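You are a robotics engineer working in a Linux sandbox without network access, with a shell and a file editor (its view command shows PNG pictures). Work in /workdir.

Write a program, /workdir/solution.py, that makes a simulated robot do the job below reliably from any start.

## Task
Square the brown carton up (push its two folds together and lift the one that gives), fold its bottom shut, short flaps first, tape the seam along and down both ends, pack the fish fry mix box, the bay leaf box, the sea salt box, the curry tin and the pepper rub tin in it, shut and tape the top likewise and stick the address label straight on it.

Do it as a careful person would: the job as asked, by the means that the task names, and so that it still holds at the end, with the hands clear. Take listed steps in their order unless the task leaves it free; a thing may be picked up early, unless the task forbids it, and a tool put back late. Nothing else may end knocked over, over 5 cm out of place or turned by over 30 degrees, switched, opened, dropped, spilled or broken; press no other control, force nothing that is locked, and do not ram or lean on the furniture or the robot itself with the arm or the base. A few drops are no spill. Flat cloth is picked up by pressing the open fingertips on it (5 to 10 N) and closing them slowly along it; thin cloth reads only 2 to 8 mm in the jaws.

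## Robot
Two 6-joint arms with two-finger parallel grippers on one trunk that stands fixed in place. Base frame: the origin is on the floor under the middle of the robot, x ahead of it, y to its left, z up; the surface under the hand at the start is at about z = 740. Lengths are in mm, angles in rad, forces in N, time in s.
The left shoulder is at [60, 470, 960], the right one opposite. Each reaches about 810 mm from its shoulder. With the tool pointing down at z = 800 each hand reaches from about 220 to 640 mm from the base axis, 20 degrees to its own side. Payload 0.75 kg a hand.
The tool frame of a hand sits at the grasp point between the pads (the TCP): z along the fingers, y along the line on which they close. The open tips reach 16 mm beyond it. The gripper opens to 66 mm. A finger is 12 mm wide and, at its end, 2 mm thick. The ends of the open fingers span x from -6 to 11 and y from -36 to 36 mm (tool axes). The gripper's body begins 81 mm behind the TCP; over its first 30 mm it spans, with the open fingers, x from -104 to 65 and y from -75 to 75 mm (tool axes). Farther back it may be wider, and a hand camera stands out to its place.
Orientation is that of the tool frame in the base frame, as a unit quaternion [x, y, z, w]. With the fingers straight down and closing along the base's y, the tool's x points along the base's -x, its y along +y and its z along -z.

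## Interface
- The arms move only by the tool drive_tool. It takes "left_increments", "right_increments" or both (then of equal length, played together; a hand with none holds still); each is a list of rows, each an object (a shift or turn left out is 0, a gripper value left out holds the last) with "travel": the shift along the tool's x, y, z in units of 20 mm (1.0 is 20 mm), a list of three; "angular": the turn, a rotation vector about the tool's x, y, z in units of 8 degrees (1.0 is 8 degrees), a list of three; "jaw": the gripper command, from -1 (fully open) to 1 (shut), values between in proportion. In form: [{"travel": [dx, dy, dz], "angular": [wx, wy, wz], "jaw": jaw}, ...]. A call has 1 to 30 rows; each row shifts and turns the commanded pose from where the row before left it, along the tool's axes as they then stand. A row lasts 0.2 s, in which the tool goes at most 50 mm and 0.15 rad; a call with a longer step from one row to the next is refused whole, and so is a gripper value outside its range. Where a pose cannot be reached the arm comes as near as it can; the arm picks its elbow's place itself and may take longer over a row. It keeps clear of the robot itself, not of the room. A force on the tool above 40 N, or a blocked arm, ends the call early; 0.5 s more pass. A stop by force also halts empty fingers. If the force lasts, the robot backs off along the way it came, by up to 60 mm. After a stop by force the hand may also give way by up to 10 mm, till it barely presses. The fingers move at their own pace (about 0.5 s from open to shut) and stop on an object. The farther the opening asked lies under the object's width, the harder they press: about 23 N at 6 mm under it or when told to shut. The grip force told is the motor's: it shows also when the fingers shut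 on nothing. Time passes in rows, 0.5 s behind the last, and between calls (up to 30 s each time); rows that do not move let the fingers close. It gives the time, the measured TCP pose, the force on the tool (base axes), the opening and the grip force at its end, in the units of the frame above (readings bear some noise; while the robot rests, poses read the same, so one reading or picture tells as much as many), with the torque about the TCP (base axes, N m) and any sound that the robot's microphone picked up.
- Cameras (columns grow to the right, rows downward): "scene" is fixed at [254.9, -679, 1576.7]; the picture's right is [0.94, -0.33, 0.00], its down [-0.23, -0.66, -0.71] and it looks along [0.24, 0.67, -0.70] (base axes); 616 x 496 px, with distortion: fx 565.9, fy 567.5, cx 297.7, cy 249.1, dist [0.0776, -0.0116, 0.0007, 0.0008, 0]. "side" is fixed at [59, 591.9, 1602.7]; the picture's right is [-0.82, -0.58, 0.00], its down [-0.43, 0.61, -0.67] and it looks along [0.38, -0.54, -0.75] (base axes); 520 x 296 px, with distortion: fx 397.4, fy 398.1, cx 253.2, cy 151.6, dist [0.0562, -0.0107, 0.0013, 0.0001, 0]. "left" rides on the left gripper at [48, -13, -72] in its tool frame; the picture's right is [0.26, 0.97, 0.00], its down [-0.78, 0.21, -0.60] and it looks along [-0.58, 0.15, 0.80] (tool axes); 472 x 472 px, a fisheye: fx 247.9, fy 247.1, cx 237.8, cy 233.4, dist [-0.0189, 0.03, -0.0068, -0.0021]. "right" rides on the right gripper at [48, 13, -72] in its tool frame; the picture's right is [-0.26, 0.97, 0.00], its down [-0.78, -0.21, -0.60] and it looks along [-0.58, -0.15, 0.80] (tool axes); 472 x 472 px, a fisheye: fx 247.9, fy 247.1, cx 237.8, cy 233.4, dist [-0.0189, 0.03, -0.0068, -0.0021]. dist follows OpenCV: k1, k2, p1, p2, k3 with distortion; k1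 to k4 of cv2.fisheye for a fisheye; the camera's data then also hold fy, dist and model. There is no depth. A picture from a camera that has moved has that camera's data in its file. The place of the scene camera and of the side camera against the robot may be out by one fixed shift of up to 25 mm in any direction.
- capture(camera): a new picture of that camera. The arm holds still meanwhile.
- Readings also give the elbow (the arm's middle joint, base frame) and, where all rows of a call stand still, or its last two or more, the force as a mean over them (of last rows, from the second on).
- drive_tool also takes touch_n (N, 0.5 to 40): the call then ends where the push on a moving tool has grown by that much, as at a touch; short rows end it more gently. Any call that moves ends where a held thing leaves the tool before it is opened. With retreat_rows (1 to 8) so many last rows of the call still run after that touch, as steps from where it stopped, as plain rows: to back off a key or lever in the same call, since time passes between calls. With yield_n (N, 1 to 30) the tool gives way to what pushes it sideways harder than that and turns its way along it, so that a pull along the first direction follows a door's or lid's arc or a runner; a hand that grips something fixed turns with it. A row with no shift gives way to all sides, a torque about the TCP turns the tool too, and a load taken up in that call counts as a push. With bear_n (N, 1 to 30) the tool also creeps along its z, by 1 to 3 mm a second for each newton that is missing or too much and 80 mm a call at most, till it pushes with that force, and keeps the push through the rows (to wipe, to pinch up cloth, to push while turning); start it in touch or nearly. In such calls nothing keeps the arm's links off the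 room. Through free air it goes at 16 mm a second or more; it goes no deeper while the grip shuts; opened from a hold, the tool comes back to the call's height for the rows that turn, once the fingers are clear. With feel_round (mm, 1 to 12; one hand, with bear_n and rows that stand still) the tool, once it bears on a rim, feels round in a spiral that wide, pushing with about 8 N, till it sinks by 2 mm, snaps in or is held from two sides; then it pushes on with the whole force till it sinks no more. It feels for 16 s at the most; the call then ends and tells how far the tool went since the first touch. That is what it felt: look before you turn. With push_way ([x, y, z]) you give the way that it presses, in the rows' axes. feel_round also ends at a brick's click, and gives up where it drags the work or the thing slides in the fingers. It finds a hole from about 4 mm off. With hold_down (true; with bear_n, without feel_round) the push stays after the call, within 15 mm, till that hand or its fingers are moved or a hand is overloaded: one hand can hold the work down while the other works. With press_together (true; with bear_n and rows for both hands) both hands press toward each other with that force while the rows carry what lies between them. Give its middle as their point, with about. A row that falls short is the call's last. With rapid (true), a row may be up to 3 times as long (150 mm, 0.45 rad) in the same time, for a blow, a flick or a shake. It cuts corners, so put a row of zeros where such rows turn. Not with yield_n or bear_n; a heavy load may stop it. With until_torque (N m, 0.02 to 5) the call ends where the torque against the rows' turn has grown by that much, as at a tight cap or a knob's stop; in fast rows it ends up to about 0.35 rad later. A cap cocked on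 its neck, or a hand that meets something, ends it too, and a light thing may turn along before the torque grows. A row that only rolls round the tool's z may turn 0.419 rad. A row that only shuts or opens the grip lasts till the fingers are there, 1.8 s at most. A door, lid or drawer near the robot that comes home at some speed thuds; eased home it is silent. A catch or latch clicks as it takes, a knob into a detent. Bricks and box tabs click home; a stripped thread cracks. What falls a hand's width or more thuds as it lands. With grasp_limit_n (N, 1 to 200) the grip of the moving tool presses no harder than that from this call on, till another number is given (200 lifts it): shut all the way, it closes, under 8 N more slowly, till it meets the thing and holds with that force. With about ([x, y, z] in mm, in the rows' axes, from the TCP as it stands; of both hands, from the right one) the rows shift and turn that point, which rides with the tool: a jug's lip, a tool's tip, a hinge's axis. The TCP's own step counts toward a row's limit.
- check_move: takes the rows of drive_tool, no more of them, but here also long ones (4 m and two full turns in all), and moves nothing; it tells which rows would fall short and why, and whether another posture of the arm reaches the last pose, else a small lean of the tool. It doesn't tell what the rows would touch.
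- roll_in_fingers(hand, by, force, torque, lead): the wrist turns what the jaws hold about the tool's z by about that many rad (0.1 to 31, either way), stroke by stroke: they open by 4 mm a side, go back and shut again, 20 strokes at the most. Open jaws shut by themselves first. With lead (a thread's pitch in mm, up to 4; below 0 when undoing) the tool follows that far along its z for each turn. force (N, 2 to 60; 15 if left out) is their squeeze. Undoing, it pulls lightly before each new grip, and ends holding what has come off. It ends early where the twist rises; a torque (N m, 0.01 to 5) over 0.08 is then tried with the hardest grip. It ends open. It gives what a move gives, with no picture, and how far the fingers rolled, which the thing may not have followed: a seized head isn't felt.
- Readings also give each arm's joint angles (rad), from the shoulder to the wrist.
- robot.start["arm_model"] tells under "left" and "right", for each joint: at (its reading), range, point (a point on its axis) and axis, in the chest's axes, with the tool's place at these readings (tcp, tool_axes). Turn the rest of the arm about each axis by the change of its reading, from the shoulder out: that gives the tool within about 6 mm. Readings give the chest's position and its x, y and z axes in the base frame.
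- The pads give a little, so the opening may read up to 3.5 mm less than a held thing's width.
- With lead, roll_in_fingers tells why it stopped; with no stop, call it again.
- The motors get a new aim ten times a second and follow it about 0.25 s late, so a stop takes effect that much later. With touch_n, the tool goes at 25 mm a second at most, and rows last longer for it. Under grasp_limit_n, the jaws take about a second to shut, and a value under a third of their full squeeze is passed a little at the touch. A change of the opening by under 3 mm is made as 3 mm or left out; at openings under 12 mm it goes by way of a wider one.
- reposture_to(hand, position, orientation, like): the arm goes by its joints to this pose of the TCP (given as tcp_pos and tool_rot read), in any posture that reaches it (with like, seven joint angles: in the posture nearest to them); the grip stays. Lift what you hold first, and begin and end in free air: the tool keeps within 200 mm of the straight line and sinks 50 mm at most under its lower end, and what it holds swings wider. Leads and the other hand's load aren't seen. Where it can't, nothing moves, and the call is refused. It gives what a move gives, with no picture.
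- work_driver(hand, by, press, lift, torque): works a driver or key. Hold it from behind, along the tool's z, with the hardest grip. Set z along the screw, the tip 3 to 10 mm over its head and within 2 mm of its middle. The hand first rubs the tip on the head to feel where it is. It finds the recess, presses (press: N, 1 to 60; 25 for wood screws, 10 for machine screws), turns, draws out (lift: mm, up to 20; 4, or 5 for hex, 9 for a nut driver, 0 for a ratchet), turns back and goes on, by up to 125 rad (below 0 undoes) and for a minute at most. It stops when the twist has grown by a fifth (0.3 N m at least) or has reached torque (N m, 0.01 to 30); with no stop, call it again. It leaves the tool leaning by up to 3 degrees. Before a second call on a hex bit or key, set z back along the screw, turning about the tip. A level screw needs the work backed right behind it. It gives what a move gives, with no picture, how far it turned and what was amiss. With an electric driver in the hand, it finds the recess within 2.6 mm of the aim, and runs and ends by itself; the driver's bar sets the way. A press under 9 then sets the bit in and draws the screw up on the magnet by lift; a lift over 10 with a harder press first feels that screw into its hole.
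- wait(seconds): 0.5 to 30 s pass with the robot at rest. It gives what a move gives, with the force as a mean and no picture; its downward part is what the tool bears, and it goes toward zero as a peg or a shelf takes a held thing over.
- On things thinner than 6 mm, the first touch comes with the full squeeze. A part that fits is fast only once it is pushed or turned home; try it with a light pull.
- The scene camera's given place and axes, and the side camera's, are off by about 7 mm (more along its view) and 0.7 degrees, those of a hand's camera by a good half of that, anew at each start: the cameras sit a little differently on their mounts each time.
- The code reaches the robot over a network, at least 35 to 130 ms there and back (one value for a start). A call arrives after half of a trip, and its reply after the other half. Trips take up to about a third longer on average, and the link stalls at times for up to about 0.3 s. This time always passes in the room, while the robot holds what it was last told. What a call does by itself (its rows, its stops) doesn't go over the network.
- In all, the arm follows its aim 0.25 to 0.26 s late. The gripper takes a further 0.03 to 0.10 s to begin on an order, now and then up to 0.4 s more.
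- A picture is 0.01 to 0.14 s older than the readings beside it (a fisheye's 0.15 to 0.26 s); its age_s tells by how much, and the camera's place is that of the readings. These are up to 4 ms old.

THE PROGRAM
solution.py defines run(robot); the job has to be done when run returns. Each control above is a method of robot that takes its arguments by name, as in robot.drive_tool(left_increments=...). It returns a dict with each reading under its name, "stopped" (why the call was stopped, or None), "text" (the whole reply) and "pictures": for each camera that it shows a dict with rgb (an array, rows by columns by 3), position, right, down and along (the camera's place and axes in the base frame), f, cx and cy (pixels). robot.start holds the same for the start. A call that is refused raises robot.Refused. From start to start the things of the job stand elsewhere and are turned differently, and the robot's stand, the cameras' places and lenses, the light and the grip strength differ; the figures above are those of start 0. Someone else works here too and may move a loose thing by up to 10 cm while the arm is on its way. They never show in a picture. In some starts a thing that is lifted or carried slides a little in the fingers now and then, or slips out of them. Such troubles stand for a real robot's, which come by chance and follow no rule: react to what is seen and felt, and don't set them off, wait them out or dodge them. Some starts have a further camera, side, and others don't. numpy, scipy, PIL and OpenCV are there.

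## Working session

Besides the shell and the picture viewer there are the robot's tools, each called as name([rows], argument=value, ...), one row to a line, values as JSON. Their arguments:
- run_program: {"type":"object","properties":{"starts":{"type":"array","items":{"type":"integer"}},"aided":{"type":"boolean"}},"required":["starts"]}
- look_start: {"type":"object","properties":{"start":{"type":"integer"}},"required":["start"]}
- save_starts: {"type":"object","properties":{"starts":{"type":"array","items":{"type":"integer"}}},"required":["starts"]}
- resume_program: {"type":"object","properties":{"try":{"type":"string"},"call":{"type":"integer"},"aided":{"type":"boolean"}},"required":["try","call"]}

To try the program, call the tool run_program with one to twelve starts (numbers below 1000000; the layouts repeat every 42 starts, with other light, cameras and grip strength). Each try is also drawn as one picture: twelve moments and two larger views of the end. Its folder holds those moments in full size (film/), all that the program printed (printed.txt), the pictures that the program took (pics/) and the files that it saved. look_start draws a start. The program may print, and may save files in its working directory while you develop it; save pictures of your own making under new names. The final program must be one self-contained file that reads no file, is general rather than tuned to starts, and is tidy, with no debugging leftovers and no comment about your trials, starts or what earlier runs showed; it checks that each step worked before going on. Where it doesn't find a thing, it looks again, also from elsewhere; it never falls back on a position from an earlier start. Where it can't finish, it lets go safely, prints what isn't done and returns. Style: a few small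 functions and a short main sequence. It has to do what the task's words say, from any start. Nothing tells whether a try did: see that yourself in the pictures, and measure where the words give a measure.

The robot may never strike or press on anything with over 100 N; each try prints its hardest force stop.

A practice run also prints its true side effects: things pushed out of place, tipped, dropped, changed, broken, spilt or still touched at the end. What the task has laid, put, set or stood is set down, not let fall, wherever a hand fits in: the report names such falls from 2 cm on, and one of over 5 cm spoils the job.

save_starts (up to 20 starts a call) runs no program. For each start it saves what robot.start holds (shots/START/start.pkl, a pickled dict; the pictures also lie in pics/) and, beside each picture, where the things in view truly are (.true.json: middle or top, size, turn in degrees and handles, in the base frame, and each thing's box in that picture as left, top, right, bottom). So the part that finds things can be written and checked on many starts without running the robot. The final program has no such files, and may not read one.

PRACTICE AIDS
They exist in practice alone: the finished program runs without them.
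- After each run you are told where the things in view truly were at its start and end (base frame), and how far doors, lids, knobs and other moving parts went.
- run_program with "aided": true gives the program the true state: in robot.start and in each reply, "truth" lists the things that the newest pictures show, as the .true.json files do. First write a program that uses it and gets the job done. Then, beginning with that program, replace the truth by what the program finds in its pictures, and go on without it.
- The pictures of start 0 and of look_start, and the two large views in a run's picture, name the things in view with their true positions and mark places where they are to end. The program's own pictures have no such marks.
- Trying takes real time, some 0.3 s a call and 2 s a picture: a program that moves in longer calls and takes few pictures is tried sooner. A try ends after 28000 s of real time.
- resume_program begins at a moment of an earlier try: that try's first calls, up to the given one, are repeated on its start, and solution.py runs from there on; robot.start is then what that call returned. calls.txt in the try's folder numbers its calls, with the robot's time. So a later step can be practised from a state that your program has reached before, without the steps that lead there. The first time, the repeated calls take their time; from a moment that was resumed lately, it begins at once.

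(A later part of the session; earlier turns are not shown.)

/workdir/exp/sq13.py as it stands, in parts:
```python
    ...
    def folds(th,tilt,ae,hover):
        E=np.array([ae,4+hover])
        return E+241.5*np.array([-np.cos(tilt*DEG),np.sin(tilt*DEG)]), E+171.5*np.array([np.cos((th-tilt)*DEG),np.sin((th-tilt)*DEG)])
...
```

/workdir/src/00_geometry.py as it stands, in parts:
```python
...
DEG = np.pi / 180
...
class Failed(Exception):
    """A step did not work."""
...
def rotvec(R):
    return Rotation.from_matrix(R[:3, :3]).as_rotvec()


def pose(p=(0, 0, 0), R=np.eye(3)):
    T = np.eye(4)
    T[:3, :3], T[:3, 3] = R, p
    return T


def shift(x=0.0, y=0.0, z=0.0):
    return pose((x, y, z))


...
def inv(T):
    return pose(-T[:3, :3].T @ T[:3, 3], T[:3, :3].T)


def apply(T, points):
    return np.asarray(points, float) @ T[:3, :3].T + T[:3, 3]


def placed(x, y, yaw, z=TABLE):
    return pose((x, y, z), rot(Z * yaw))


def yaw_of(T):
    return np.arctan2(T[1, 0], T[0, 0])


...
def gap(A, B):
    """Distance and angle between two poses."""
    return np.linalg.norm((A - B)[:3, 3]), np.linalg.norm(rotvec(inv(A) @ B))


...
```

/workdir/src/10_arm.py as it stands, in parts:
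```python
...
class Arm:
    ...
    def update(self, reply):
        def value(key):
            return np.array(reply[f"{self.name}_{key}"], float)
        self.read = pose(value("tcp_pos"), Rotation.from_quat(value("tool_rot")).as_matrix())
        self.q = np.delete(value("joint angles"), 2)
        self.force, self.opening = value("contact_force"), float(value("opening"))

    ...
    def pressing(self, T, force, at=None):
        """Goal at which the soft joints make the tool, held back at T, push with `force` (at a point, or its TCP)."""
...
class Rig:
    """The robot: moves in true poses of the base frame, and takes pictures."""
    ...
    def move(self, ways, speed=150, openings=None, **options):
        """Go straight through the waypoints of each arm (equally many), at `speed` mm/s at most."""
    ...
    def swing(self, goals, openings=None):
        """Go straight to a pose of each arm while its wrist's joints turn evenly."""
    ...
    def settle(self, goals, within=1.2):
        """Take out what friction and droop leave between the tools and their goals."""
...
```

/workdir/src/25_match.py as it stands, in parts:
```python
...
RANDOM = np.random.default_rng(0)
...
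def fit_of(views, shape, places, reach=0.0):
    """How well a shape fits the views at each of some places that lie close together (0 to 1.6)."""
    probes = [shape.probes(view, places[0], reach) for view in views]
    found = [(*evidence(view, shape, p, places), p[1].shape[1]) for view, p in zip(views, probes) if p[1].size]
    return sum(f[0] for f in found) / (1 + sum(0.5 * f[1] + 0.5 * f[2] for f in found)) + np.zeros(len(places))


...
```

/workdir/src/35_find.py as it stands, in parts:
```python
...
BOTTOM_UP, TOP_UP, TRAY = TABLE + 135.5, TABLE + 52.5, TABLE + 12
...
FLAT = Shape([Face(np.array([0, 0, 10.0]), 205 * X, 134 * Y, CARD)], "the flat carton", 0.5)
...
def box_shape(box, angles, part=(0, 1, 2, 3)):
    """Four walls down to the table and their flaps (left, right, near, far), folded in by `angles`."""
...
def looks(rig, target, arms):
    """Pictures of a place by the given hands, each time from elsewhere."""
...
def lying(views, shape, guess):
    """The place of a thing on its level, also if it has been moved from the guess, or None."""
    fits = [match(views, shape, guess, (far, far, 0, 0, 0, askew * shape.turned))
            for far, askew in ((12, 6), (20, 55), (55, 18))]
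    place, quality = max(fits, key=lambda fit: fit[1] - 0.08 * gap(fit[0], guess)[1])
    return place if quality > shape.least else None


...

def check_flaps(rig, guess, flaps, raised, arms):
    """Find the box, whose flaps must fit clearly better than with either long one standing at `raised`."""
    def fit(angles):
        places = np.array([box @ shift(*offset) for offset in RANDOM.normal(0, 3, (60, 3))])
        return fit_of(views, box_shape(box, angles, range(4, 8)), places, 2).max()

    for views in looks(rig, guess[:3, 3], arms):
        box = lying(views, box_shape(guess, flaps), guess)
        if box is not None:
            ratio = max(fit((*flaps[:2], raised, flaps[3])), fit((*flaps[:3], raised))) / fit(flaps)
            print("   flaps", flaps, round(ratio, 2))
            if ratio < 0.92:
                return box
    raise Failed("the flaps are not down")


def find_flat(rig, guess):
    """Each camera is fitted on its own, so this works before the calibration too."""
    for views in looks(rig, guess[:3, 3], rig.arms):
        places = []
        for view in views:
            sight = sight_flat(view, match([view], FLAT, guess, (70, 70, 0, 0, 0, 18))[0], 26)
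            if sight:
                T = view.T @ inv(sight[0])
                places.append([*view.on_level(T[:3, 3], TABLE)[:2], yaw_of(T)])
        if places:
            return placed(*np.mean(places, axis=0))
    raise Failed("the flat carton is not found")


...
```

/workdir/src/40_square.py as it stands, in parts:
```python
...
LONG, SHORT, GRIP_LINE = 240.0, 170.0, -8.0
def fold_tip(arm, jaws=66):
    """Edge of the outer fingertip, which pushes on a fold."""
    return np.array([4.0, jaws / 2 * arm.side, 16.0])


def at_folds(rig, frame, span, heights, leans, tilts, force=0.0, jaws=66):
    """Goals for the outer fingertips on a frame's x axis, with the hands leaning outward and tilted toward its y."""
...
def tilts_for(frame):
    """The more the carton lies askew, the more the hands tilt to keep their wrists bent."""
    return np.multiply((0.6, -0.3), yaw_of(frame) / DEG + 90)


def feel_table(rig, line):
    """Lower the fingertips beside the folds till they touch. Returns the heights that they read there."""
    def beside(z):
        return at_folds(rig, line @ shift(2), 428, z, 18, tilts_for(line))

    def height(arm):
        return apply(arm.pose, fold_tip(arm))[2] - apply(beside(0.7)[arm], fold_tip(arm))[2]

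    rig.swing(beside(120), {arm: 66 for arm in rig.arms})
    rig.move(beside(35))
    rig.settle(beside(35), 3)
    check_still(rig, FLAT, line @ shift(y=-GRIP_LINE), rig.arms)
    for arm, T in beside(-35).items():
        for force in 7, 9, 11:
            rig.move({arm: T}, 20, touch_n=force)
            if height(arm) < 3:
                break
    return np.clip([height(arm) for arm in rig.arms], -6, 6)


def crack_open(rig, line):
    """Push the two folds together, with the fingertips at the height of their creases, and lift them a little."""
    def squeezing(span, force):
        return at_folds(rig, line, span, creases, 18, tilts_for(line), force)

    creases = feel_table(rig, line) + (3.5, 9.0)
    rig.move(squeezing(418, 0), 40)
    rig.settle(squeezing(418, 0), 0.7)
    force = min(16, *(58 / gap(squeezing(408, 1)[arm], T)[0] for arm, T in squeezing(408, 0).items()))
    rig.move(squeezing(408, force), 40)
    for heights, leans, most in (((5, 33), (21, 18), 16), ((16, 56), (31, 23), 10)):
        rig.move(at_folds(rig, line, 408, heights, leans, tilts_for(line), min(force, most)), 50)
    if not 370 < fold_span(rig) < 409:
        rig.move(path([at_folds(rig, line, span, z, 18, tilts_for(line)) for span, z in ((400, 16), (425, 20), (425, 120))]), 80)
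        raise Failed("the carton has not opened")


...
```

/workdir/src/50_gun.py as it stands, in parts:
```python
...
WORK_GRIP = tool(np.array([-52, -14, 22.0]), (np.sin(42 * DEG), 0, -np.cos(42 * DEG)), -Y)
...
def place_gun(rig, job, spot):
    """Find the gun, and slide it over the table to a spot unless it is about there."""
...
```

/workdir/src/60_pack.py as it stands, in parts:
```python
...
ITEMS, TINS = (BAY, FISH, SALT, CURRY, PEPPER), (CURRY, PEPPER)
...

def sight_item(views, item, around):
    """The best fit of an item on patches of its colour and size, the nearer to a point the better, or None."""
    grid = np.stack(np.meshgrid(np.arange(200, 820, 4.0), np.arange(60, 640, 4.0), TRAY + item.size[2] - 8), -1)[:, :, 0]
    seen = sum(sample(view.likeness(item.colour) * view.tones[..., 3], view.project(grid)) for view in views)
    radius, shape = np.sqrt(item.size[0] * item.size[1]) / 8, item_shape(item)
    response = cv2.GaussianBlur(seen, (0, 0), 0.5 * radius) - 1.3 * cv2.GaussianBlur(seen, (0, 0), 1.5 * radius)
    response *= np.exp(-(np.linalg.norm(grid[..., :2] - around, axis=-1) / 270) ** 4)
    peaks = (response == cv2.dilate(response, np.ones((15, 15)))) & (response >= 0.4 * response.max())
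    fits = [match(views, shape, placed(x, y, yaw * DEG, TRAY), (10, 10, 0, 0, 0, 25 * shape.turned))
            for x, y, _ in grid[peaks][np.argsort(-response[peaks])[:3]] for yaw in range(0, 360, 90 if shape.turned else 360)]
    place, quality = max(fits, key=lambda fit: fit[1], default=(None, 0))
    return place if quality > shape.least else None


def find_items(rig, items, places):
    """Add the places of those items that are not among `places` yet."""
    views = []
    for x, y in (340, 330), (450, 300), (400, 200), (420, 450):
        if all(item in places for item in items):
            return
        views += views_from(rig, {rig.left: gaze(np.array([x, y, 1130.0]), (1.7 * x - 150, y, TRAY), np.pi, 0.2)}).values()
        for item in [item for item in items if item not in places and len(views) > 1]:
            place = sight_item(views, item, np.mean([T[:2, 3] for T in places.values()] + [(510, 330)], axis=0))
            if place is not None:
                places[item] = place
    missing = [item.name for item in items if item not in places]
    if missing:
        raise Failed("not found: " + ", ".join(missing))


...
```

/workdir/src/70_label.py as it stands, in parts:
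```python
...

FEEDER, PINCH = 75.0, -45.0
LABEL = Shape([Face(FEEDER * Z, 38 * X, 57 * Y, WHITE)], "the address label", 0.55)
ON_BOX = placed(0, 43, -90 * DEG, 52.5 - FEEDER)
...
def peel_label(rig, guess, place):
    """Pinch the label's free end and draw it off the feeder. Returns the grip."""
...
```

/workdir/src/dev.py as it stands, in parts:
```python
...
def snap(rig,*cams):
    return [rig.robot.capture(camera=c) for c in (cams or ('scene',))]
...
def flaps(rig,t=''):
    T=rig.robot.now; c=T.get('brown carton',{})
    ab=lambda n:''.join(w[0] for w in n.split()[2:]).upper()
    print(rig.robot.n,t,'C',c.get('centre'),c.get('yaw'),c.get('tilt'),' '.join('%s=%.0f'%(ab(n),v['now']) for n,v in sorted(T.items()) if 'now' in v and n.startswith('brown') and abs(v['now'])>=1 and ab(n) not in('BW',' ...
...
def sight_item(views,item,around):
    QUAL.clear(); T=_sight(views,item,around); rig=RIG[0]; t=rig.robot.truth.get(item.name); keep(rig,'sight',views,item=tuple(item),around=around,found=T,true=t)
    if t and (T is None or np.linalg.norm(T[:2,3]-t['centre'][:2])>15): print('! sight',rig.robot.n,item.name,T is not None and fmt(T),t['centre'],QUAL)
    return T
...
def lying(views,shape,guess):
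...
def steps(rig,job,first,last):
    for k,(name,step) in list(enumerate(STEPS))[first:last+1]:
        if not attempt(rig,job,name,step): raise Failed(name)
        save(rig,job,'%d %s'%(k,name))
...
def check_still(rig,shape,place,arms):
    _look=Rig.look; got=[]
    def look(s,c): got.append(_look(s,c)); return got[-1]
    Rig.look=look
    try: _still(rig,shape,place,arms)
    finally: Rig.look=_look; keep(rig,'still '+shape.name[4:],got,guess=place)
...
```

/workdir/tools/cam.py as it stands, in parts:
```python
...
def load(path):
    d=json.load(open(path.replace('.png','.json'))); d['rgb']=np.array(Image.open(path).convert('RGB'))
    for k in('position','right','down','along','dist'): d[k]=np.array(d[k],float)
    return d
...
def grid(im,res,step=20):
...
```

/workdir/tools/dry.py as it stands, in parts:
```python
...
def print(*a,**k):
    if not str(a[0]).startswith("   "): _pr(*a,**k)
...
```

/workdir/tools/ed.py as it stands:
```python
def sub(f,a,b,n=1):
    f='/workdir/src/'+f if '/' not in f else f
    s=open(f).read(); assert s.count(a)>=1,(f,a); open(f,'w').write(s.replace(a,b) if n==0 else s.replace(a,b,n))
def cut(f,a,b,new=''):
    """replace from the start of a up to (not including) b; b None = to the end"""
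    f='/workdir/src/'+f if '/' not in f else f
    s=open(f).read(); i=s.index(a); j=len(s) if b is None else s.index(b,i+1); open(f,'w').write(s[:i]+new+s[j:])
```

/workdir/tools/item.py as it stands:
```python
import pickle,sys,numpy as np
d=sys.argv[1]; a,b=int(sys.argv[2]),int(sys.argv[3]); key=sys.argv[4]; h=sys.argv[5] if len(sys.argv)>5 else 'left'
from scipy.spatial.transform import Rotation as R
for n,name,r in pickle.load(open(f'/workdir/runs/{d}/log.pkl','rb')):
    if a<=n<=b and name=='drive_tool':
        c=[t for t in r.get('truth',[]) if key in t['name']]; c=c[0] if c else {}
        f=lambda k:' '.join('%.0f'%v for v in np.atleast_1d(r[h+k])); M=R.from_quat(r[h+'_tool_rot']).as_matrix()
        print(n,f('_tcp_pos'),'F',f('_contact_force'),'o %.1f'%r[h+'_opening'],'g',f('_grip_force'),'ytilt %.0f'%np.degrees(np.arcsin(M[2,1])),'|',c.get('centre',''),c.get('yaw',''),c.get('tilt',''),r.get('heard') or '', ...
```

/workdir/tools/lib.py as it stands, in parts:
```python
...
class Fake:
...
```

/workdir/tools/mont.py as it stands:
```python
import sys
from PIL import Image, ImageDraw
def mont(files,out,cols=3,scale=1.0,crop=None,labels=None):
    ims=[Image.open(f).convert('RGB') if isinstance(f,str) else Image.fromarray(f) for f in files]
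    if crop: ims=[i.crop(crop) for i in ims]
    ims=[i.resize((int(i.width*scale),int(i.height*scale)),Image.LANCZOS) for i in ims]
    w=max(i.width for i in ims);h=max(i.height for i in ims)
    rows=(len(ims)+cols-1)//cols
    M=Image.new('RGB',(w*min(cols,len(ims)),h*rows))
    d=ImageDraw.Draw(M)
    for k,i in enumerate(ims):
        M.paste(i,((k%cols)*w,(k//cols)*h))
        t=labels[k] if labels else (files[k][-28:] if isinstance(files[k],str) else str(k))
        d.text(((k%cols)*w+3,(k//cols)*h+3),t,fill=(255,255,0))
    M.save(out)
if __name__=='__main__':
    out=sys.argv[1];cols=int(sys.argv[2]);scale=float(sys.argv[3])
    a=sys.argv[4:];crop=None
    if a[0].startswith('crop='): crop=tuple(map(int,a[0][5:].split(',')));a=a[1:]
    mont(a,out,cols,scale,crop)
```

```bash
cd /workdir && grep -n "address label" runs/098_start74/out.txt | cut -c1-150; python3 tools/item.py 098_start74 606 616 "address label" right | cut -c1-150; python3 - <<'EOF'
import pickle,numpy as np
exec(open('/workdir/tools/lib.py').read())
st=pickle.load(open('/workdir/runs/098_start152/state_44.pkl','rb')); rig=Rig(Fake(0))
for a in rig.arms: a.terms=st['arms'][a.name]['terms']
F=st['job']['flat']
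for n,name,r in pickle.load(open('/workdir/runs/098_start152/log.pkl','rb')):
    if name=='drive_tool' and (76<=n<=89 or 112<=n<=122 or 143<=n<=156):
        for a in rig.arms: a.update(r)
        T={t['name']:t for t in r['truth']}; c=T.get('brown carton'); 
        if not c: continue
        F=placed(*(np.array(c['centre'])+st['offset'])[:2],c['yaw']*DEG)@shift(85)
        print(n,*[apply(inv(F),apply(a.pose,fold_tip(a))).round(1) for a in rig.arms],*[(a.force@F[:3,:3]).round() for a in rig.arms],c['centre'],c['tilt'],T.get('brown carton left wall',{}).get('now'),(r['stopped'] or '')[:20])
EOF
```

```text
150:607 address label (660 -443 -88)->(642 -434 -90) q[0.97, 0.92, 0.97] err [-2 -1  0]
151:610 address label (642 -434 -90)->(643 -432 -91) q[1.04, 1.0, 1.05] err [-2  1 -1]
152:613 address label (643 -432 -91)->(643 -433 -91) q[1.08, 1.03, 1.09] err [-1  0 -1]
154:635 address label (379 -120 48)->(375 -123 53) q[1.45, 1.45, 1.46] err [ 0 -2  0]
161:660 address label (375 -123 53)->(375 -123 53) q[1.45, 1.48, 1.47] err [ 0 -2  0]
608 515 -425 900 F 7 2 -3 o 65.8 g 0 ytilt -47 | [639.0, -430.0, 815.0] -90.0 0  
611 550 -420 828 F -6 -2 3 o 35.8 g 0 ytilt -48 | [639.0, -430.0, 815.0] -90.0 0  
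612 556 -424 826 F -5 -2 3 o 35.8 g 0 ytilt -48 | [639.0, -430.0, 815.0] -90.0 0  
614 584 -419 824 F -7 -2 2 o 35.8 g 0 ytilt -48 | [639.0, -430.0, 815.0] -90.0 0  
615 588 -426 823 F -7 -1 3 o 35.8 g 0 ytilt -48 | [639.0, -430.0, 815.0] -90.0 0  
616 593 -428 836 F -10 -2 12 o 2.1 g 21 ytilt -50 | [644.0, -429.0, 825.0] -86.0 0  
79 [-213.3  -12.     4.3] [213.8  -8.1  35.4] [ 0.  0. -2.] [-2. -0. -0.] [478.0, 3.0, 742.0] 0 2.0 stopped in row 9 (le
80 [-213.2  -12.4    4.4] [214.4  -6.3   3.7] [-1. -2. -2.] [-1. -1.  0.] [478.0, 3.0, 742.0] 0 2.0 stopped in row 11 (r
81 [-213.2  -10.1    5.1] [214.8  -8.9   5.7] [-0. -2. -0.] [ 0. -1. -5.] [478.0, 3.0, 742.0] 0 2.0 
82 [-211.7   -8.7    5.6] [208.9  -7.5  11.1] [-1. -2. -2.] [ 0. -0. -5.] [478.0, 3.0, 742.0] 0 2.0 
83 [-211.1   -8.6    5.9] [205.2  -6.1  13.7] [ 0. -2. -1.] [-2.  2. -3.] [478.0, 3.0, 742.0] 0 2.0 
84 [-211.   -10.1    5.7] [206.   -6.5  13.8] [-1. -6. -2.] [-1.  1. -3.] [478.0, 3.0, 742.0] 0 2.0 
85 [-210.8   -9.3    6.5] [205.6  -6.3  13.9] [-0. -1. -3.] [-4.  2. -1.] [478.0, 3.0, 742.0] 0 2.0 
86 [-143.2  -17.7   11.2] [194.9  -8.3  18.9] [ -3. -11.   2.] [ 2. -1.  1.] [481.0, 8.0, 742.0] 0 2.0 
87 [-141.2  -17.4   12.9] [197.8  -9.7  36.1] [-0. -6.  3.] [ 1.  1. -5.] [481.0, 8.0, 742.0] 0 2.0 
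88 [-148.7  -14.9   21.7] [194.6 -10.   61.3] [1. 1. 1.] [-7.  4. -3.] [481.0, 8.0, 742.0] 0 2.0 
89 [-204.1  -13.4  107.6] [227.3 -12.5 114. ] [ 0.  1. -5.] [ 0. -1. -5.] [484.0, 13.0, 742.0] 0 2.0 
112 [-214.2  -11.6    3.1] [214.5  -8.8  34.6] [ 0.  3. -2.] [ 0. -2.  0.] [484.0, 13.0, 742.0] 0 2.0 stopped in row 6 (le
113 [-214.9  -10.7    5.5] [212.9  -7.5   3.8] [-0. -4. -0.] [ 0. -2. -0.] [484.0, 13.0, 742.0] 0 2.0 stopped in row 11 (r
114 [-213.8  -10.9    5.9] [214.8 -10.    6.2] [-0. -8. -0.] [ 2. -0. -5.] [484.0, 13.0, 742.0] 0 2.0 
115 [-212.1   -9.2    6.5] [209.2  -7.7  10.9] [-1. -3. -2.] [ 1. -1. -6.] [484.0, 13.0, 742.0] 0 2.0 
116 [-211.9   -9.6    6.6] [207.3  -7.5  12.2] [-2. -5. -2.] [ 1.  1. -4.] [484.0, 13.0, 742.0] 0 2.0 
117 [-211.2  -10.1    6.6] [206.9  -7.4  12.9] [-1. -2. -3.] [ 1.  1. -4.] [484.0, 13.0, 742.0] 0 2.0 
118 [-210.4   -9.3    7.9] [204.9  -8.4  13.8] [-1. -5. -1.] [-2. -0. -4.] [484.0, 13.0, 742.0] 0 2.0 
119 [-142.1  -16.4   12.3] [199.7  -8.9  17.4] [-2. -8.  4.] [ 0.  1. -2.] [488.0, 21.0, 742.0] 0 2.0 
120 [-137.6  -13.6   15. ] [200.9 -10.5  35.8] [ 0. -3.  2.] [ 1.  0. -5.] [488.0, 21.0, 742.0] 0 2.0 
121 [-144.8  -13.3   23.7] [198.5 -10.   60.7] [1. 3. 1.] [-7.  3. -3.] [488.0, 21.0, 742.0] 0 2.0 
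122 [-205.4  -13.3  108.6] [226.2 -12.3 113.7] [ 1. -1. -6.] [ 1. -0. -5.] [488.0, 21.0, 742.0] 0 2.0 
144 [-213.7   -7.9    0.3] [214.5  -8.5  35.1] [ 0.  4. -0.] [ 1. -1.  0.] [488.0, 21.0, 742.0] 0 2.0 stopped in row 11 (l
145 [-213.6   -8.4    0.4] [213.   -5.8   3.9] [ 0. -5.  1.] [-0. -0.  0.] [488.0, 21.0, 742.0] 0 2.0 stopped in row 11 (r
146 [-213.6   -8.8    0.4] [215.9  -9.7   5.9] [-1.  4. -2.] [ 2. -0. -5.] [488.0, 21.0, 742.0] 0 2.0 
147 [-213.8   -9.2    0.4] [208.9  -8.   11.1] [-1.  1. -2.] [ 1. -0. -5.] [488.0, 21.0, 742.0] 0 2.0 
148 [-209.7  -12.7    0.6] [206.8  -6.7  13. ] [-1. -4. -3.] [-2.  1. -4.] [488.0, 21.0, 742.0] 0 2.0 
149 [-208.8  -10.2    2.8] [205.6  -5.1  14. ] [-0. -2. -2.] [-4.  2. -4.] [488.0, 21.0, 742.0] 0 2.0 
150 [-209.1   -7.1    4. ] [204.6  -5.8  14.4] [ 2.  7. -2.] [-6.  3. -4.] [488.0, 21.0, 742.0] 0 2.0 
151 [-202.7   -7.2    3.8] [204.7  -4.5  15.2] [-13.  -9.   2.] [19. -4.  2.] [487.0, 22.0, 742.0] 0 2.3 
152 [-203.2   -7.5    5.9] [203.2  -6.8  27.6] [-11.  -3.  -0.] [15. -0. -6.] [484.0, 17.0, 743.0] 1 7.0 
153 [-202.8   -7.5   15.8] [198.1  -6.   55.1] [-9. -2.  0.] [ 2.  4. -3.] [486.0, 20.0, 748.0] 3 19.1 
154 [-202.4   -7.5   15.1] [195.9  -6.6  61.9] [-4. 11. -6.] [11. -7.  2.] [445.0, -1.0, 748.0] 3 21.4 
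155 [-206.3    5.8  188.3] [123.8 145.6 183.7] [-3. -8.  1.] [ 5. -2. -3.] [332.0, -32.0, 888.0] 89 57.2 
156 [-194.1  -21.9  188.4] [ 92.5 140.8 156.7] [-3.  1.  1.] [  1. -11.   3.] [328.0, -82.0, 876.0] 88 71.9 
```

```bash
cd /workdir && cat > /tmp/e.py <<'EOF'
exec(open('/workdir/tools/ed.py').read())
cut('40_square.py','def feel_table','def crack_open','''def feel_table(rig, line):
    """Set the fingertips on the table beside the folds. Returns the heights that they read there."""
    def beside(z):
        return at_folds(rig, line @ shift(2), 428, z, 18, tilts_for(line))

    rig.swing(beside(120), {arm: 66 for arm in rig.arms})
    rig.move(beside(35))
    rig.settle(beside(35), 3)
    check_still(rig, FLAT, line @ shift(y=-GRIP_LINE), rig.arms)
    rig.move({arm: arm.pressing(T, -11 * Z, apply(T, fold_tip(arm))) for arm, T in beside(0).items()}, 25)
    heights = [apply(arm.pose - T, fold_tip(arm))[2] for arm, T in beside(0.7).items()]
    print("   table", np.round(heights, 1), [arm.force[2] for arm in rig.arms])
    return np.clip(heights, -6, 6)


''')
cut('35_find.py','def check_flaps','def find_flat','''def check_flaps(rig, guess, flaps, raised, arms):
    """Find the box, each of whose long flaps must fit clearly better at its angle than at `raised`."""
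    def fit(k, angle):
        places = np.array([box @ shift(*offset) for offset in RANDOM.normal(0, 3, (60, 3))])
        return fit_of(views, box_shape(box, (*flaps[:k], angle, *flaps[k + 1:]), [4 + k]), places, 2).max()

    for views in looks(rig, guess[:3, 3], arms):
        box = lying(views, box_shape(guess, flaps), guess)
        if box is not None:
            ratio = max(fit(k, raised) / fit(k, flaps[k]) for k in (2, 3))
            print("   flaps", flaps, round(ratio, 2))
            if ratio < 0.85:
                return box
    raise Failed("the flaps are not down")


''')
sub('35_find.py','return place if quality > shape.least else None','return place if quality > shape.least and gap(place, guess)[0] < 160 else None')
sub('70_label.py','75.0, -45.0','75.0, -39.0')
sub('60_pack.py','def sight_item(views, item, around):\n    """The best fit of an item on patches of its colour and size, the nearer to a point the better, or None."""',
 'def sight_item(views, item, others):\n    """The best fit of an item on patches of its colour and size that lie among, but not on, the others, or None."""')
sub('60_pack.py','''    response *= np.exp(-(np.linalg.norm(grid[..., :2] - around, axis=-1) / 270) ** 4)
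''','''    middle = np.mean([T[:2, 3] for T in others.values()] + [(510, 330)], axis=0)
    response *= np.exp(-(np.linalg.norm(grid[..., :2] - middle, axis=-1) / 270) ** 4)
    for other, T in others.items():
        response *= (abs(apply(inv(T), grid)[..., :2]) > np.add(other.size[:2], 24) / 2).any(-1)
''')
sub('60_pack.py',"sight_item(views, item, np.mean([T[:2, 3] for T in places.values()] + [(510, 330)], axis=0))","sight_item(views, item, places)")
sub('dev.py','around=around','others={tuple(k):v for k,v in around.items()}')
EOF
python3 /tmp/e.py; cat > exp/p1.py <<'EOF'
def probe(rig,arm,poses):
    out=[]
    for i in range(0,len(poses),12):
        P=poses[i:i+12]; steps=[inv(A)@B for A,B in zip([arm.aim]+P,P)]
        t=rig.robot.r.check_move(**{arm.name+'_increments':[{"travel":list(s[:3,3]/20),"angular":list(rotvec(s)/(8*DEG))} for s in steps]})['text']
        out.append(t)
    return out
def experiment(rig,job):
    steps(rig,job,0,0)
    arm=rig.right; k=int(rig.robot.truth['address label']['centre'][0])
    find_items(rig,ITEMS,job.places)
    job.flat=find_flat(rig,job.flat)
    job.parking=placed(max(job.parking[0,3],425),job.parking[1,3],yaw_of(job.parking))
    place_gun(rig,job,job.parking)
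    if k==589:
        rig.swing({arm:shift(z=200)@placed(450,-465,-36*DEG)@WORK_GRIP})
        for y in(-440,-500,-560):
          for yaw in(-26,-36,-46):
            for z in(0,60,200):
                t=probe(rig,arm,[placed(x,y,yaw*DEG+np.arctan2(y+470,270))@shift(z=z)@WORK_GRIP for x in range(450,330,-10)])[0]
                print('!',y,yaw,z,t[:200] if (y,yaw,z)==(-440,-26,0) else re.findall(r'rows? [\d, to-]+',t)[:1])
    box=placed(400,-100,143*DEG,TOP_UP)
    grip=peel_label(rig,job.label,box@ON_BOX); snap(rig,'right','scene'); print('! label',rig.robot.now.get('address label'),arm.pose[:3,3],arm.opening)
    for _ in range(2):
        job.places={}; find_items(rig,ITEMS,job.places)
        break
    line=find_flat.__globals__['placed'](*job.flat[:2,3],yaw_of(job.flat))@shift(y=GRIP_LINE)
EOF
python3 tools/build.py exp/p1.py
```

```text
(no output)
```

run_program(starts=[145,122,152,74,105,161], aided=true)

```text
start 145: the program ran to its end; ended at 139 s after 98 calls; force stops 0; side effects: parcel gun was pushed out of place; parcel label is still touched; picture: runs/099_start145/film.png
truly, at the start (base frame, mm): brown carton middle [343.0, 149.0, 742.0], turned -67.0 degrees; fish fry mix box middle [622.0, 418.0, 772.0], turned -88.0 degrees; brown carton inside top [302.0, 131.0, 828.0], turned -67.0 degrees; bay leaf box middle [523.0, 469.0, 767.0], turned -88.0 degrees; sea salt box middle [426.0, 368.0, 769.0], turned -88.0 degrees; curry tin middle [521.0, 364.0, 772.0], turned -91.0 degrees; pepper rub tin middle [428.0, 473.0, 772.0], turned -91.0 degrees; address label middle [651.0, -309.0, 815.0], turned -94.0 degrees; brown carton back bottom flap middle [324.0, -44.0, 752.0], turned to 0.0 degrees (shut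 90.0, open 0.0); brown carton back wall middle [411.0, -7.0, 752.0], turned to 178.0 degrees (shut 90.0, open 0.0); brown carton back top flap middle [497.0, 30.0, 752.0], turned to 0.0 degrees (shut 90.0, open 0.0); brown carton front bottom flap middle [257.0, 112.0, 742.0], turned to 0.0 degrees (shut 90.0, open 0.0); brown carton left bottom flap middle [247.0, 146.0, 749.0], turned to 0.0 degrees (shut 90.0, open 0.0); brown carton left wall middle [330.0, 181.0, 749.0], turned to 2.0 degrees (shut 90.0, open 0.0); brown carton front top flap middle [430.0, 186.0, 742.0], turned to 0.0 degrees (shut 90.0, open 0.0); brown carton left top flap middle [412.0, 217.0, 749.0], turned to 0.0 degrees (shut 90.0, open 0.0)
truly, at the end (base frame, mm): brown carton middle [343.0, 149.0, 742.0], turned -67.0 degrees; fish fry mix box middle [622.0, 418.0, 772.0], turned -88.0 degrees; brown carton inside top [302.0, 131.0, 828.0], turned -67.0 degrees; bay leaf box middle [523.0, 469.0, 767.0], turned -88.0 degrees; sea salt box middle [426.0, 368.0, 769.0], turned -88.0 degrees; curry tin middle [521.0, 364.0, 772.0], turned -91.0 degrees; pepper rub tin middle [428.0, 473.0, 772.0], turned -91.0 degrees; address label middle [504.0, -302.0, 971.0], turned -95.0 degrees; red tape gun middle [432.0, -451.0, 769.0], turned -34.0 degrees; label feeder middle [678.0, -311.0, 777.0], turned -95.0 degrees; seasoning board middle [527.0, 419.0, 746.0], turned -91.0 degrees; brown carton left top flap middle [412.0, 217.0, 749.0], turned to 0.0 degrees (shut 90.0, open 0.0); brown carton front top flap middle [430.0, 186.0, 742.0], turned to 0.0 degrees (shut 90.0, open 0.0); brown carton right bottom flap middle [342.0, -75.0, 745.0], turned to -0.0 degrees (shut 90.0, open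 0.0); brown carton right wall middle [425.0, -39.0, 745.0], turned to 2.0 degrees (shut 90.0, open 0.0); brown carton left wall middle [330.0, 181.0, 749.0], turned to 2.0 degrees (shut 90.0, open 0.0)
truly, parts that move: brown carton back bottom flap turns from 90 (shut) to 0 (open) degrees: 0 at the start, 0 to 0 on the way, 0 at the end; brown carton back wall turns from 90 (shut) to 0 (open) degrees: 178 at the start, 178 to 178 on the way, 178 at the end; brown carton back top flap turns from 90 (shut) to 0 (open) degrees: 0 at the start, 0 to 0 on the way, 0 at the end; brown carton front bottom flap turns from 90 (shut) to 0 (open) degrees: 0 at the start, 0 to 0 on the way, 0 at the end; brown carton left bottom flap turns from 90 (shut) to 0 (open) degrees: 0 at the start, 0 to 0 on the way, 0 at the end; brown carton left wall turns from 90 (shut) to 0 (open) degrees: 2 at the start, 2 to 2 on the way, 2 at the end; brown carton front top flap turns from 90 (shut) to 0 (open) degrees: 0 at the start, 0 to 0 on the way, 0 at the end; brown carton left top flap turns from 90 (shut) to 0 (open) degrees: 0 at the start, 0 to 0 on the way, 0 at the end

start 122: the program ran to its end; ended at 144 s after 102 calls; force stops 0; side effects: parcel gun was pushed out of place; parcel label is still touched; picture: runs/099_start122/film.png
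truly, at the start (base frame, mm): brown carton middle [345.0, 5.0, 742.0], turned -90.0 degrees; fish fry mix box middle [421.0, 430.0, 772.0], turned -20.0 degrees; brown carton inside top [300.0, 5.0, 828.0], turned -90.0 degrees; bay leaf box middle [335.0, 358.0, 767.0], turned -20.0 degrees; sea salt box middle [392.0, 230.0, 769.0], turned -20.0 degrees; curry tin middle [431.0, 317.0, 772.0], turned -23.0 degrees; pepper rub tin middle [296.0, 272.0, 772.0], turned -23.0 degrees; address label middle [589.0, -380.0, 815.0], turned -90.0 degrees; seasoning board middle [383.0, 343.0, 746.0], turned -23.0 degrees; brown carton left bottom flap middle [255.0, 40.0, 749.0], turned to 0.0 degrees (shut 90.0, open 0.0); brown carton front bottom flap middle [251.0, 5.0, 742.0], turned to 0.0 degrees (shut 90.0, open 0.0); brown carton left wall middle [345.0, 40.0, 749.0], turned to 2.0 degrees (shut 90.0, open 0.0); brown carton back bottom flap middle [251.0, -165.0, 752.0], turned to 0.0 degrees (shut 90.0, open 0.0); brown carton back wall middle [345.0, -165.0, 752.0], turned to 178.0 degrees (shut 90.0, open 0.0); brown carton left top flap middle [435.0, 40.0, 749.0], turned to 0.0 degrees (shut 90.0, open 0.0); brown carton front top flap middle [439.0, 5.0, 742.0], turned to 0.0 degrees (shut 90.0, open 0.0)
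truly, at the end (base frame, mm): brown carton middle [345.0, 5.0, 742.0], turned -90.0 degrees; fish fry mix box middle [421.0, 430.0, 772.0], turned -20.0 degrees; brown carton inside top [300.0, 5.0, 828.0], turned -90.0 degrees; bay leaf box middle [335.0, 358.0, 767.0], turned -20.0 degrees; sea salt box middle [392.0, 230.0, 769.0], turned -20.0 degrees; curry tin middle [431.0, 317.0, 772.0], turned -23.0 degrees; pepper rub tin middle [296.0, 272.0, 772.0], turned -23.0 degrees; address label middle [442.0, -379.0, 974.0], turned -91.0 degrees; red tape gun middle [423.0, -457.0, 769.0], turned -34.0 degrees; label feeder middle [615.0, -380.0, 777.0], turned -90.0 degrees; brown carton right wall middle [345.0, -200.0, 745.0], turned to 2.0 degrees (shut 90.0, open 0.0); brown carton back top flap middle [439.0, -165.0, 752.0], turned to 0.0 degrees (shut 90.0, open 0.0); brown carton back wall middle [345.0, -165.0, 752.0], turned to 178.0 degrees (shut 90.0, open 0.0); seasoning board middle [383.0, 343.0, 746.0], turned -23.0 degrees; brown carton right bottom flap middle [255.0, -200.0, 745.0], turned to -0.0 degrees (shut 90.0, open 0.0); brown carton back bottom flap middle [251.0, -165.0, 752.0], turned to 0.0 degrees (shut 90.0, open 0.0)
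truly, parts that move: brown carton left bottom flap turns from 90 (shut) to 0 (open) degrees: 0 at the start, 0 to 0 on the way, 0 at the end; brown carton front bottom flap turns from 90 (shut) to 0 (open) degrees: 0 at the start, 0 to 0 on the way, 0 at the end; brown carton left wall turns from 90 (shut) to 0 (open) degrees: 2 at the start, 2 to 2 on the way, 2 at the end; brown carton back bottom flap turns from 90 (shut) to 0 (open) degrees: 0 at the start, 0 to 0 on the way, 0 at the end; brown carton back wall turns from 90 (shut) to 0 (open) degrees: 178 at the start, 178 to 178 on the way, 178 at the end; brown carton left top flap turns from 90 (shut) to 0 (open) degrees: 0 at the start, 0 to 0 on the way, 0 at the end; brown carton front top flap turns from 90 (shut) to 0 (open) degrees: 0 at the start, 0 to 0 on the way, 0 at the end; brown carton right wall turns from 90 (shut) to 0 (open) degrees: 2 at the start, 2 to 2 on the way, 2 at the end

start 152: the program ran to its end; ended at 139 s after 97 calls; force stops 0; side effects: parcel gun was pushed out of place; parcel label is still touched; picture: runs/099_start152/film.png
truly, at the start (base frame, mm): fish fry mix box middle [435.0, 438.0, 772.0], turned -6.0 degrees; brown carton inside top [439.0, 24.0, 828.0], turned -118.0 degrees; bay leaf box middle [369.0, 347.0, 767.0], turned -6.0 degrees; sea salt box middle [455.0, 237.0, 769.0], turned -6.0 degrees; curry tin middle [472.0, 330.0, 772.0], turned -9.0 degrees; pepper rub tin middle [351.0, 254.0, 772.0], turned -9.0 degrees; address label middle [690.0, -449.0, 815.0], turned -96.0 degrees; brown carton back bottom flap middle [315.0, -103.0, 752.0], turned to 0.0 degrees (shut 90.0, open 0.0); brown carton right bottom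 flap middle [302.0, -136.0, 745.0], turned to -0.0 degrees (shut 90.0, open 0.0); seasoning board middle [419.0, 344.0, 746.0], turned -9.0 degrees; brown carton back wall middle [398.0, -147.0, 752.0], turned to 178.0 degrees (shut 90.0, open 0.0); brown carton right wall middle [381.0, -178.0, 745.0], turned to 2.0 degrees (shut 90.0, open 0.0); brown carton front bottom flap middle [396.0, 47.0, 742.0], turned to 0.0 degrees (shut 90.0, open 0.0); brown carton left bottom flap middle [416.0, 76.0, 749.0], turned to 0.0 degrees (shut 90.0, open 0.0); brown carton back top flap middle [481.0, -192.0, 752.0], turned to 0.0 degrees (shut 90.0, open 0.0); brown carton left wall middle [495.0, 33.0, 749.0], turned to 2.0 degrees (shut 90.0, open 0.0)
truly, at the end (base frame, mm): brown carton middle [478.0, 3.0, 742.0], turned -118.0 degrees; fish fry mix box middle [435.0, 438.0, 772.0], turned -6.0 degrees; brown carton inside top [439.0, 24.0, 828.0], turned -118.0 degrees; bay leaf box middle [369.0, 347.0, 767.0], turned -6.0 degrees; sea salt box middle [455.0, 237.0, 769.0], turned -6.0 degrees; curry tin middle [472.0, 330.0, 772.0], turned -9.0 degrees; pepper rub tin middle [351.0, 254.0, 772.0], turned -9.0 degrees; address label middle [548.0, -432.0, 972.0], turned -97.0 degrees; red tape gun middle [448.0, -458.0, 769.0], turned -34.0 degrees; label feeder middle [718.0, -452.0, 777.0], turned -96.0 degrees; brown carton right top flap middle [461.0, -221.0, 745.0], turned to -0.0 degrees (shut 90.0, open 0.0); seasoning board middle [419.0, 344.0, 746.0], turned -9.0 degrees; brown carton back top flap middle [481.0, -192.0, 752.0], turned to 0.0 degrees (shut 90.0, open 0.0); brown carton right wall middle [381.0, -178.0, 745.0], turned to 2.0 degrees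 (shut 90.0, open 0.0); brown carton back wall middle [398.0, -147.0, 752.0], turned to 178.0 degrees (shut 90.0, open 0.0); brown carton left bottom flap middle [416.0, 76.0, 749.0], turned to 0.0 degrees (shut 90.0, open 0.0)
truly, parts that move: brown carton back bottom flap turns from 90 (shut) to 0 (open) degrees: 0 at the start, 0 to 0 on the way, 0 at the end; brown carton right bottom flap turns from 90 (shut) to 0 (open) degrees: -0 at the start, -0 to -0 on the way, -0 at the end; brown carton back wall turns from 90 (shut) to 0 (open) degrees: 178 at the start, 178 to 178 on the way, 178 at the end; brown carton right wall turns from 90 (shut) to 0 (open) degrees: 2 at the start, 2 to 2 on the way, 2 at the end; brown carton front bottom flap turns from 90 (shut) to 0 (open) degrees: 0 at the start, 0 to 0 on the way, 0 at the end; brown carton left bottom flap turns from 90 (shut) to 0 (open) degrees: 0 at the start, 0 to 0 on the way, 0 at the end; brown carton back top flap turns from 90 (shut) to 0 (open) degrees: 0 at the start, 0 to 0 on the way, 0 at the end; brown carton left wall turns from 90 (shut) to 0 (open) degrees: 2 at the start, 2 to 2 on the way, 2 at the end

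start 74: the program ran to its end; ended at 142 s after 100 calls; force stops 0; side effects: parcel gun was pushed out of place; parcel label is still touched; picture: runs/099_start74/film.png
truly, at the start (base frame, mm): brown carton middle [395.0, -45.0, 742.0], turned -90.0 degrees; fish fry mix box middle [458.0, 175.0, 772.0], turned 180.0 degrees; brown carton inside top [350.0, -45.0, 828.0], turned -90.0 degrees; bay leaf box middle [514.0, 272.0, 767.0], turned 180.0 degrees; sea salt box middle [417.0, 373.0, 769.0], turned 180.0 degrees; curry tin middle [409.0, 278.0, 772.0], turned 177.0 degrees; pepper rub tin middle [522.0, 367.0, 772.0], turned 177.0 degrees; address label middle [639.0, -430.0, 815.0], turned -90.0 degrees; seasoning board middle [464.0, 270.0, 746.0], turned 177.0 degrees; brown carton front bottom flap middle [301.0, -45.0, 742.0], turned to 0.0 degrees (shut 90.0, open 0.0); brown carton left bottom flap middle [305.0, -10.0, 749.0], turned to 0.0 degrees (shut 90.0, open 0.0); brown carton left wall middle [395.0, -10.0, 749.0], turned to 2.0 degrees (shut 90.0, open 0.0); brown carton back bottom flap middle [301.0, -215.0, 752.0], turned to 0.0 degrees (shut 90.0, open 0.0); brown carton back wall middle [395.0, -215.0, 752.0], turned to 178.0 degrees (shut 90.0, open 0.0); brown carton left top flap middle [485.0, -10.0, 749.0], turned to 0.0 degrees (shut 90.0, open 0.0); brown carton front top flap middle [489.0, -45.0, 742.0], turned to 0.0 degrees (shut 90.0, open 0.0)
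truly, at the end (base frame, mm): brown carton middle [395.0, -45.0, 742.0], turned -90.0 degrees; fish fry mix box middle [458.0, 175.0, 772.0], turned 180.0 degrees; brown carton inside top [350.0, -45.0, 828.0], turned -90.0 degrees; bay leaf box middle [514.0, 272.0, 767.0], turned 180.0 degrees; sea salt box middle [417.0, 373.0, 769.0], turned 180.0 degrees; curry tin middle [409.0, 278.0, 772.0], turned 177.0 degrees; pepper rub tin middle [522.0, 367.0, 772.0], turned 177.0 degrees; address label middle [493.0, -426.0, 977.0], turned -92.0 degrees; red tape gun middle [419.0, -478.0, 769.0], turned -40.0 degrees; label feeder middle [666.0, -430.0, 777.0], turned -90.0 degrees; brown carton right top flap middle [485.0, -250.0, 745.0], turned to -0.0 degrees (shut 90.0, open 0.0); brown carton right wall middle [395.0, -250.0, 745.0], turned to 2.0 degrees (shut 90.0, open 0.0); seasoning board middle [464.0, 270.0, 746.0], turned 177.0 degrees; brown carton back top flap middle [489.0, -215.0, 752.0], turned to 0.0 degrees (shut 90.0, open 0.0); brown carton back wall middle [395.0, -215.0, 752.0], turned to 178.0 degrees (shut 90.0, open 0.0); brown carton right bottom flap middle [305.0, -250.0, 745.0], turned to -0.0 degrees (shut 90.0, open 0.0)
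truly, parts that move: brown carton front bottom flap turns from 90 (shut) to 0 (open) degrees: 0 at the start, 0 to 0 on the way, 0 at the end; brown carton left bottom flap turns from 90 (shut) to 0 (open) degrees: 0 at the start, 0 to 0 on the way, 0 at the end; brown carton left wall turns from 90 (shut) to 0 (open) degrees: 2 at the start, 2 to 2 on the way, 2 at the end; brown carton back bottom flap turns from 90 (shut) to 0 (open) degrees: 0 at the start, 0 to 0 on the way, 0 at the end; brown carton back wall turns from 90 (shut) to 0 (open) degrees: 178 at the start, 178 to 178 on the way, 178 at the end; brown carton left top flap turns from 90 (shut) to 0 (open) degrees: 0 at the start, 0 to 0 on the way, 0 at the end; brown carton front top flap turns from 90 (shut) to 0 (open) degrees: 0 at the start, 0 to 0 on the way, 0 at the end; brown carton right bottom flap turns from 90 (shut) to 0 (open) degrees: -0 at the start, -0 to -0 on the way, -0 at the end

start 105: the program ran to its end; ended at 143 s after 100 calls; force stops 0; side effects: parcel gun was pushed out of place; parcel label is still touched; picture: runs/099_start105/film.png
truly, at the start (base frame, mm): brown carton middle [371.0, -119.0, 742.0], turned -105.0 degrees; fish fry mix box middle [335.0, 260.0, 772.0], turned 79.0 degrees; brown carton inside top [328.0, -108.0, 828.0], turned -105.0 degrees; bay leaf box middle [420.0, 187.0, 767.0], turned 79.0 degrees; sea salt box middle [537.0, 264.0, 769.0], turned 79.0 degrees; curry tin middle [445.0, 289.0, 772.0], turned 76.0 degrees; pepper rub tin middle [511.0, 162.0, 772.0], turned 76.0 degrees; address label middle [575.0, -504.0, 815.0], turned -94.0 degrees; seasoning board middle [427.0, 237.0, 746.0],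 turned 76.0 degrees; brown carton back wall middle [327.0, -283.0, 752.0], turned to 178.0 degrees (shut 90.0, open 0.0); brown carton left wall middle [380.0, -85.0, 749.0], turned to 2.0 degrees (shut 90.0, open 0.0); brown carton back top flap middle [418.0, -308.0, 752.0], turned to 0.0 degrees (shut 90.0, open 0.0); brown carton front top flap middle [462.0, -143.0, 742.0], turned to 0.0 degrees (shut 90.0, open 0.0); brown carton left top flap middle [467.0, -108.0, 749.0], turned to 0.0 degrees (shut 90.0, open 0.0); brown carton right wall middle [318.0, -317.0, 745.0], turned to 2.0 degrees (shut 90.0, open 0.0); brown carton back bottom flap middle [237.0, -259.0, 752.0], turned to 0.0 degrees (shut 90.0, open 0.0)
truly, at the end (base frame, mm): brown carton middle [371.0, -119.0, 742.0], turned -105.0 degrees; fish fry mix box middle [335.0, 260.0, 772.0], turned 79.0 degrees; brown carton inside top [328.0, -108.0, 828.0], turned -105.0 degrees; bay leaf box middle [420.0, 187.0, 767.0], turned 79.0 degrees; sea salt box middle [537.0, 264.0, 769.0], turned 79.0 degrees; curry tin middle [445.0, 289.0, 772.0], turned 76.0 degrees; pepper rub tin middle [511.0, 162.0, 772.0], turned 76.0 degrees; address label middle [430.0, -494.0, 978.0], turned -95.0 degrees; red tape gun middle [423.0, -534.0, 769.0], turned -54.0 degrees; brown carton right top flap middle [405.0, -340.0, 745.0], turned to -0.0 degrees (shut 90.0, open 0.0); label feeder middle [601.0, -505.0, 777.0], turned -94.0 degrees; brown carton back top flap middle [418.0, -308.0, 752.0], turned to 0.0 degrees (shut 90.0, open 0.0); brown carton right wall middle [318.0, -317.0, 745.0], turned to 2.0 degrees (shut 90.0, open 0.0); brown carton back wall middle [327.0, -283.0, 752.0], turned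 to 178.0 degrees (shut 90.0, open 0.0); seasoning board middle [427.0, 237.0, 746.0], turned 76.0 degrees; brown carton right bottom flap middle [231.0, -294.0, 745.0], turned to -0.0 degrees (shut 90.0, open 0.0)
truly, parts that move: brown carton back wall turns from 90 (shut) to 0 (open) degrees: 178 at the start, 178 to 178 on the way, 178 at the end; brown carton left wall turns from 90 (shut) to 0 (open) degrees: 2 at the start, 2 to 2 on the way, 2 at the end; brown carton back top flap turns from 90 (shut) to 0 (open) degrees: 0 at the start, 0 to 0 on the way, 0 at the end; brown carton front top flap turns from 90 (shut) to 0 (open) degrees: 0 at the start, 0 to 0 on the way, 0 at the end; brown carton left top flap turns from 90 (shut) to 0 (open) degrees: 0 at the start, 0 to 0 on the way, 0 at the end; brown carton right wall turns from 90 (shut) to 0 (open) degrees: 2 at the start, 2 to 2 on the way, 2 at the end; brown carton back bottom flap turns from 90 (shut) to 0 (open) degrees: 0 at the start, 0 to 0 on the way, 0 at the end; brown carton right bottom flap turns from 90 (shut) to 0 (open) degrees: -0 at the start, -0 to -0 on the way, -0 at the end

start 161: the program ran to its end; ended at 141 s after 99 calls; force stops 0; side effects: parcel gun was pushed out of place; parcel label is still touched; picture: runs/099_start161/film.png
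truly, at the start (base frame, mm): brown carton middle [462.0, -91.0, 742.0], turned -98.0 degrees; fish fry mix box middle [448.0, 285.0, 772.0], turned 79.0 degrees; brown carton inside top [418.0, -85.0, 828.0], turned -98.0 degrees; bay leaf box middle [533.0, 212.0, 767.0], turned 79.0 degrees; sea salt box middle [650.0, 290.0, 769.0], turned 79.0 degrees; curry tin middle [558.0, 314.0, 772.0], turned 76.0 degrees; pepper rub tin middle [625.0, 188.0, 772.0], turned 76.0 degrees; address label middle [756.0, -441.0, 815.0], turned -92.0 degrees; brown carton front bottom flap middle [369.0, -78.0, 742.0], turned to 0.0 degrees (shut 90.0, open 0.0); brown carton left bottom flap middle [377.0, -44.0, 749.0], turned to 0.0 degrees (shut 90.0, open 0.0); brown carton back bottom flap middle [345.0, -246.0, 752.0], turned to 0.0 degrees (shut 90.0, open 0.0); brown carton right bottom flap middle [344.0, -282.0, 745.0], turned to -0.0 degrees (shut 90.0, open 0.0); brown carton left wall middle [467.0, -56.0, 749.0], turned to 2.0 degrees (shut 90.0, open 0.0); brown carton back wall middle [438.0, -259.0, 752.0], turned to 178.0 degrees (shut 90.0, open 0.0); brown carton right wall middle [433.0, -294.0, 745.0], turned to 2.0 degrees (shut 90.0, open 0.0); brown carton left top flap middle [556.0, -69.0, 749.0], turned to 0.0 degrees (shut 90.0, open 0.0)
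truly, at the end (base frame, mm): brown carton middle [462.0, -91.0, 742.0], turned -98.0 degrees; fish fry mix box middle [448.0, 285.0, 772.0], turned 79.0 degrees; brown carton inside top [418.0, -85.0, 828.0], turned -98.0 degrees; bay leaf box middle [533.0, 212.0, 767.0], turned 79.0 degrees; sea salt box middle [650.0, 290.0, 769.0], turned 79.0 degrees; curry tin middle [558.0, 314.0, 772.0], turned 76.0 degrees; pepper rub tin middle [625.0, 188.0, 772.0], turned 76.0 degrees; address label middle [613.0, -434.0, 966.0], turned -93.0 degrees; red tape gun middle [487.0, -512.0, 769.0], turned -45.0 degrees; brown carton right top flap middle [522.0, -307.0, 745.0], turned to -0.0 degrees (shut 90.0, open 0.0); brown carton back top flap middle [531.0, -272.0, 752.0], turned to 0.0 degrees (shut 90.0, open 0.0); label feeder middle [782.0, -442.0, 777.0], turned -92.0 degrees; seasoning board middle [540.0, 262.0, 746.0], turned 76.0 degrees; brown carton right wall middle [433.0, -294.0, 745.0], turned to 2.0 degrees (shut 90.0, open 0.0); brown carton back wall middle [438.0, -259.0, 752.0], turned to 178.0 degrees (shut 90.0, open 0.0); brown carton right bottom flap middle [344.0, -282.0, 745.0], turned to -0.0 degrees (shut 90.0, open 0.0)
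truly, parts that move: brown carton front bottom flap turns from 90 (shut) to 0 (open) degrees: 0 at the start, 0 to 0 on the way, 0 at the end; brown carton left bottom flap turns from 90 (shut) to 0 (open) degrees: 0 at the start, 0 to 0 on the way, 0 at the end; brown carton back bottom flap turns from 90 (shut) to 0 (open) degrees: 0 at the start, 0 to 0 on the way, 0 at the end; brown carton right bottom flap turns from 90 (shut) to 0 (open) degrees: -0 at the start, -0 to -0 on the way, -0 at the end; brown carton left wall turns from 90 (shut) to 0 (open) degrees: 2 at the start, 2 to 2 on the way, 2 at the end; brown carton back wall turns from 90 (shut) to 0 (open) degrees: 178 at the start, 178 to 178 on the way, 178 at the end; brown carton right wall turns from 90 (shut) to 0 (open) degrees: 2 at the start, 2 to 2 on the way, 2 at the end; brown carton left top flap turns from 90 (shut) to 0 (open) degrees: 0 at the start, 0 to 0 on the way, 0 at the end
```

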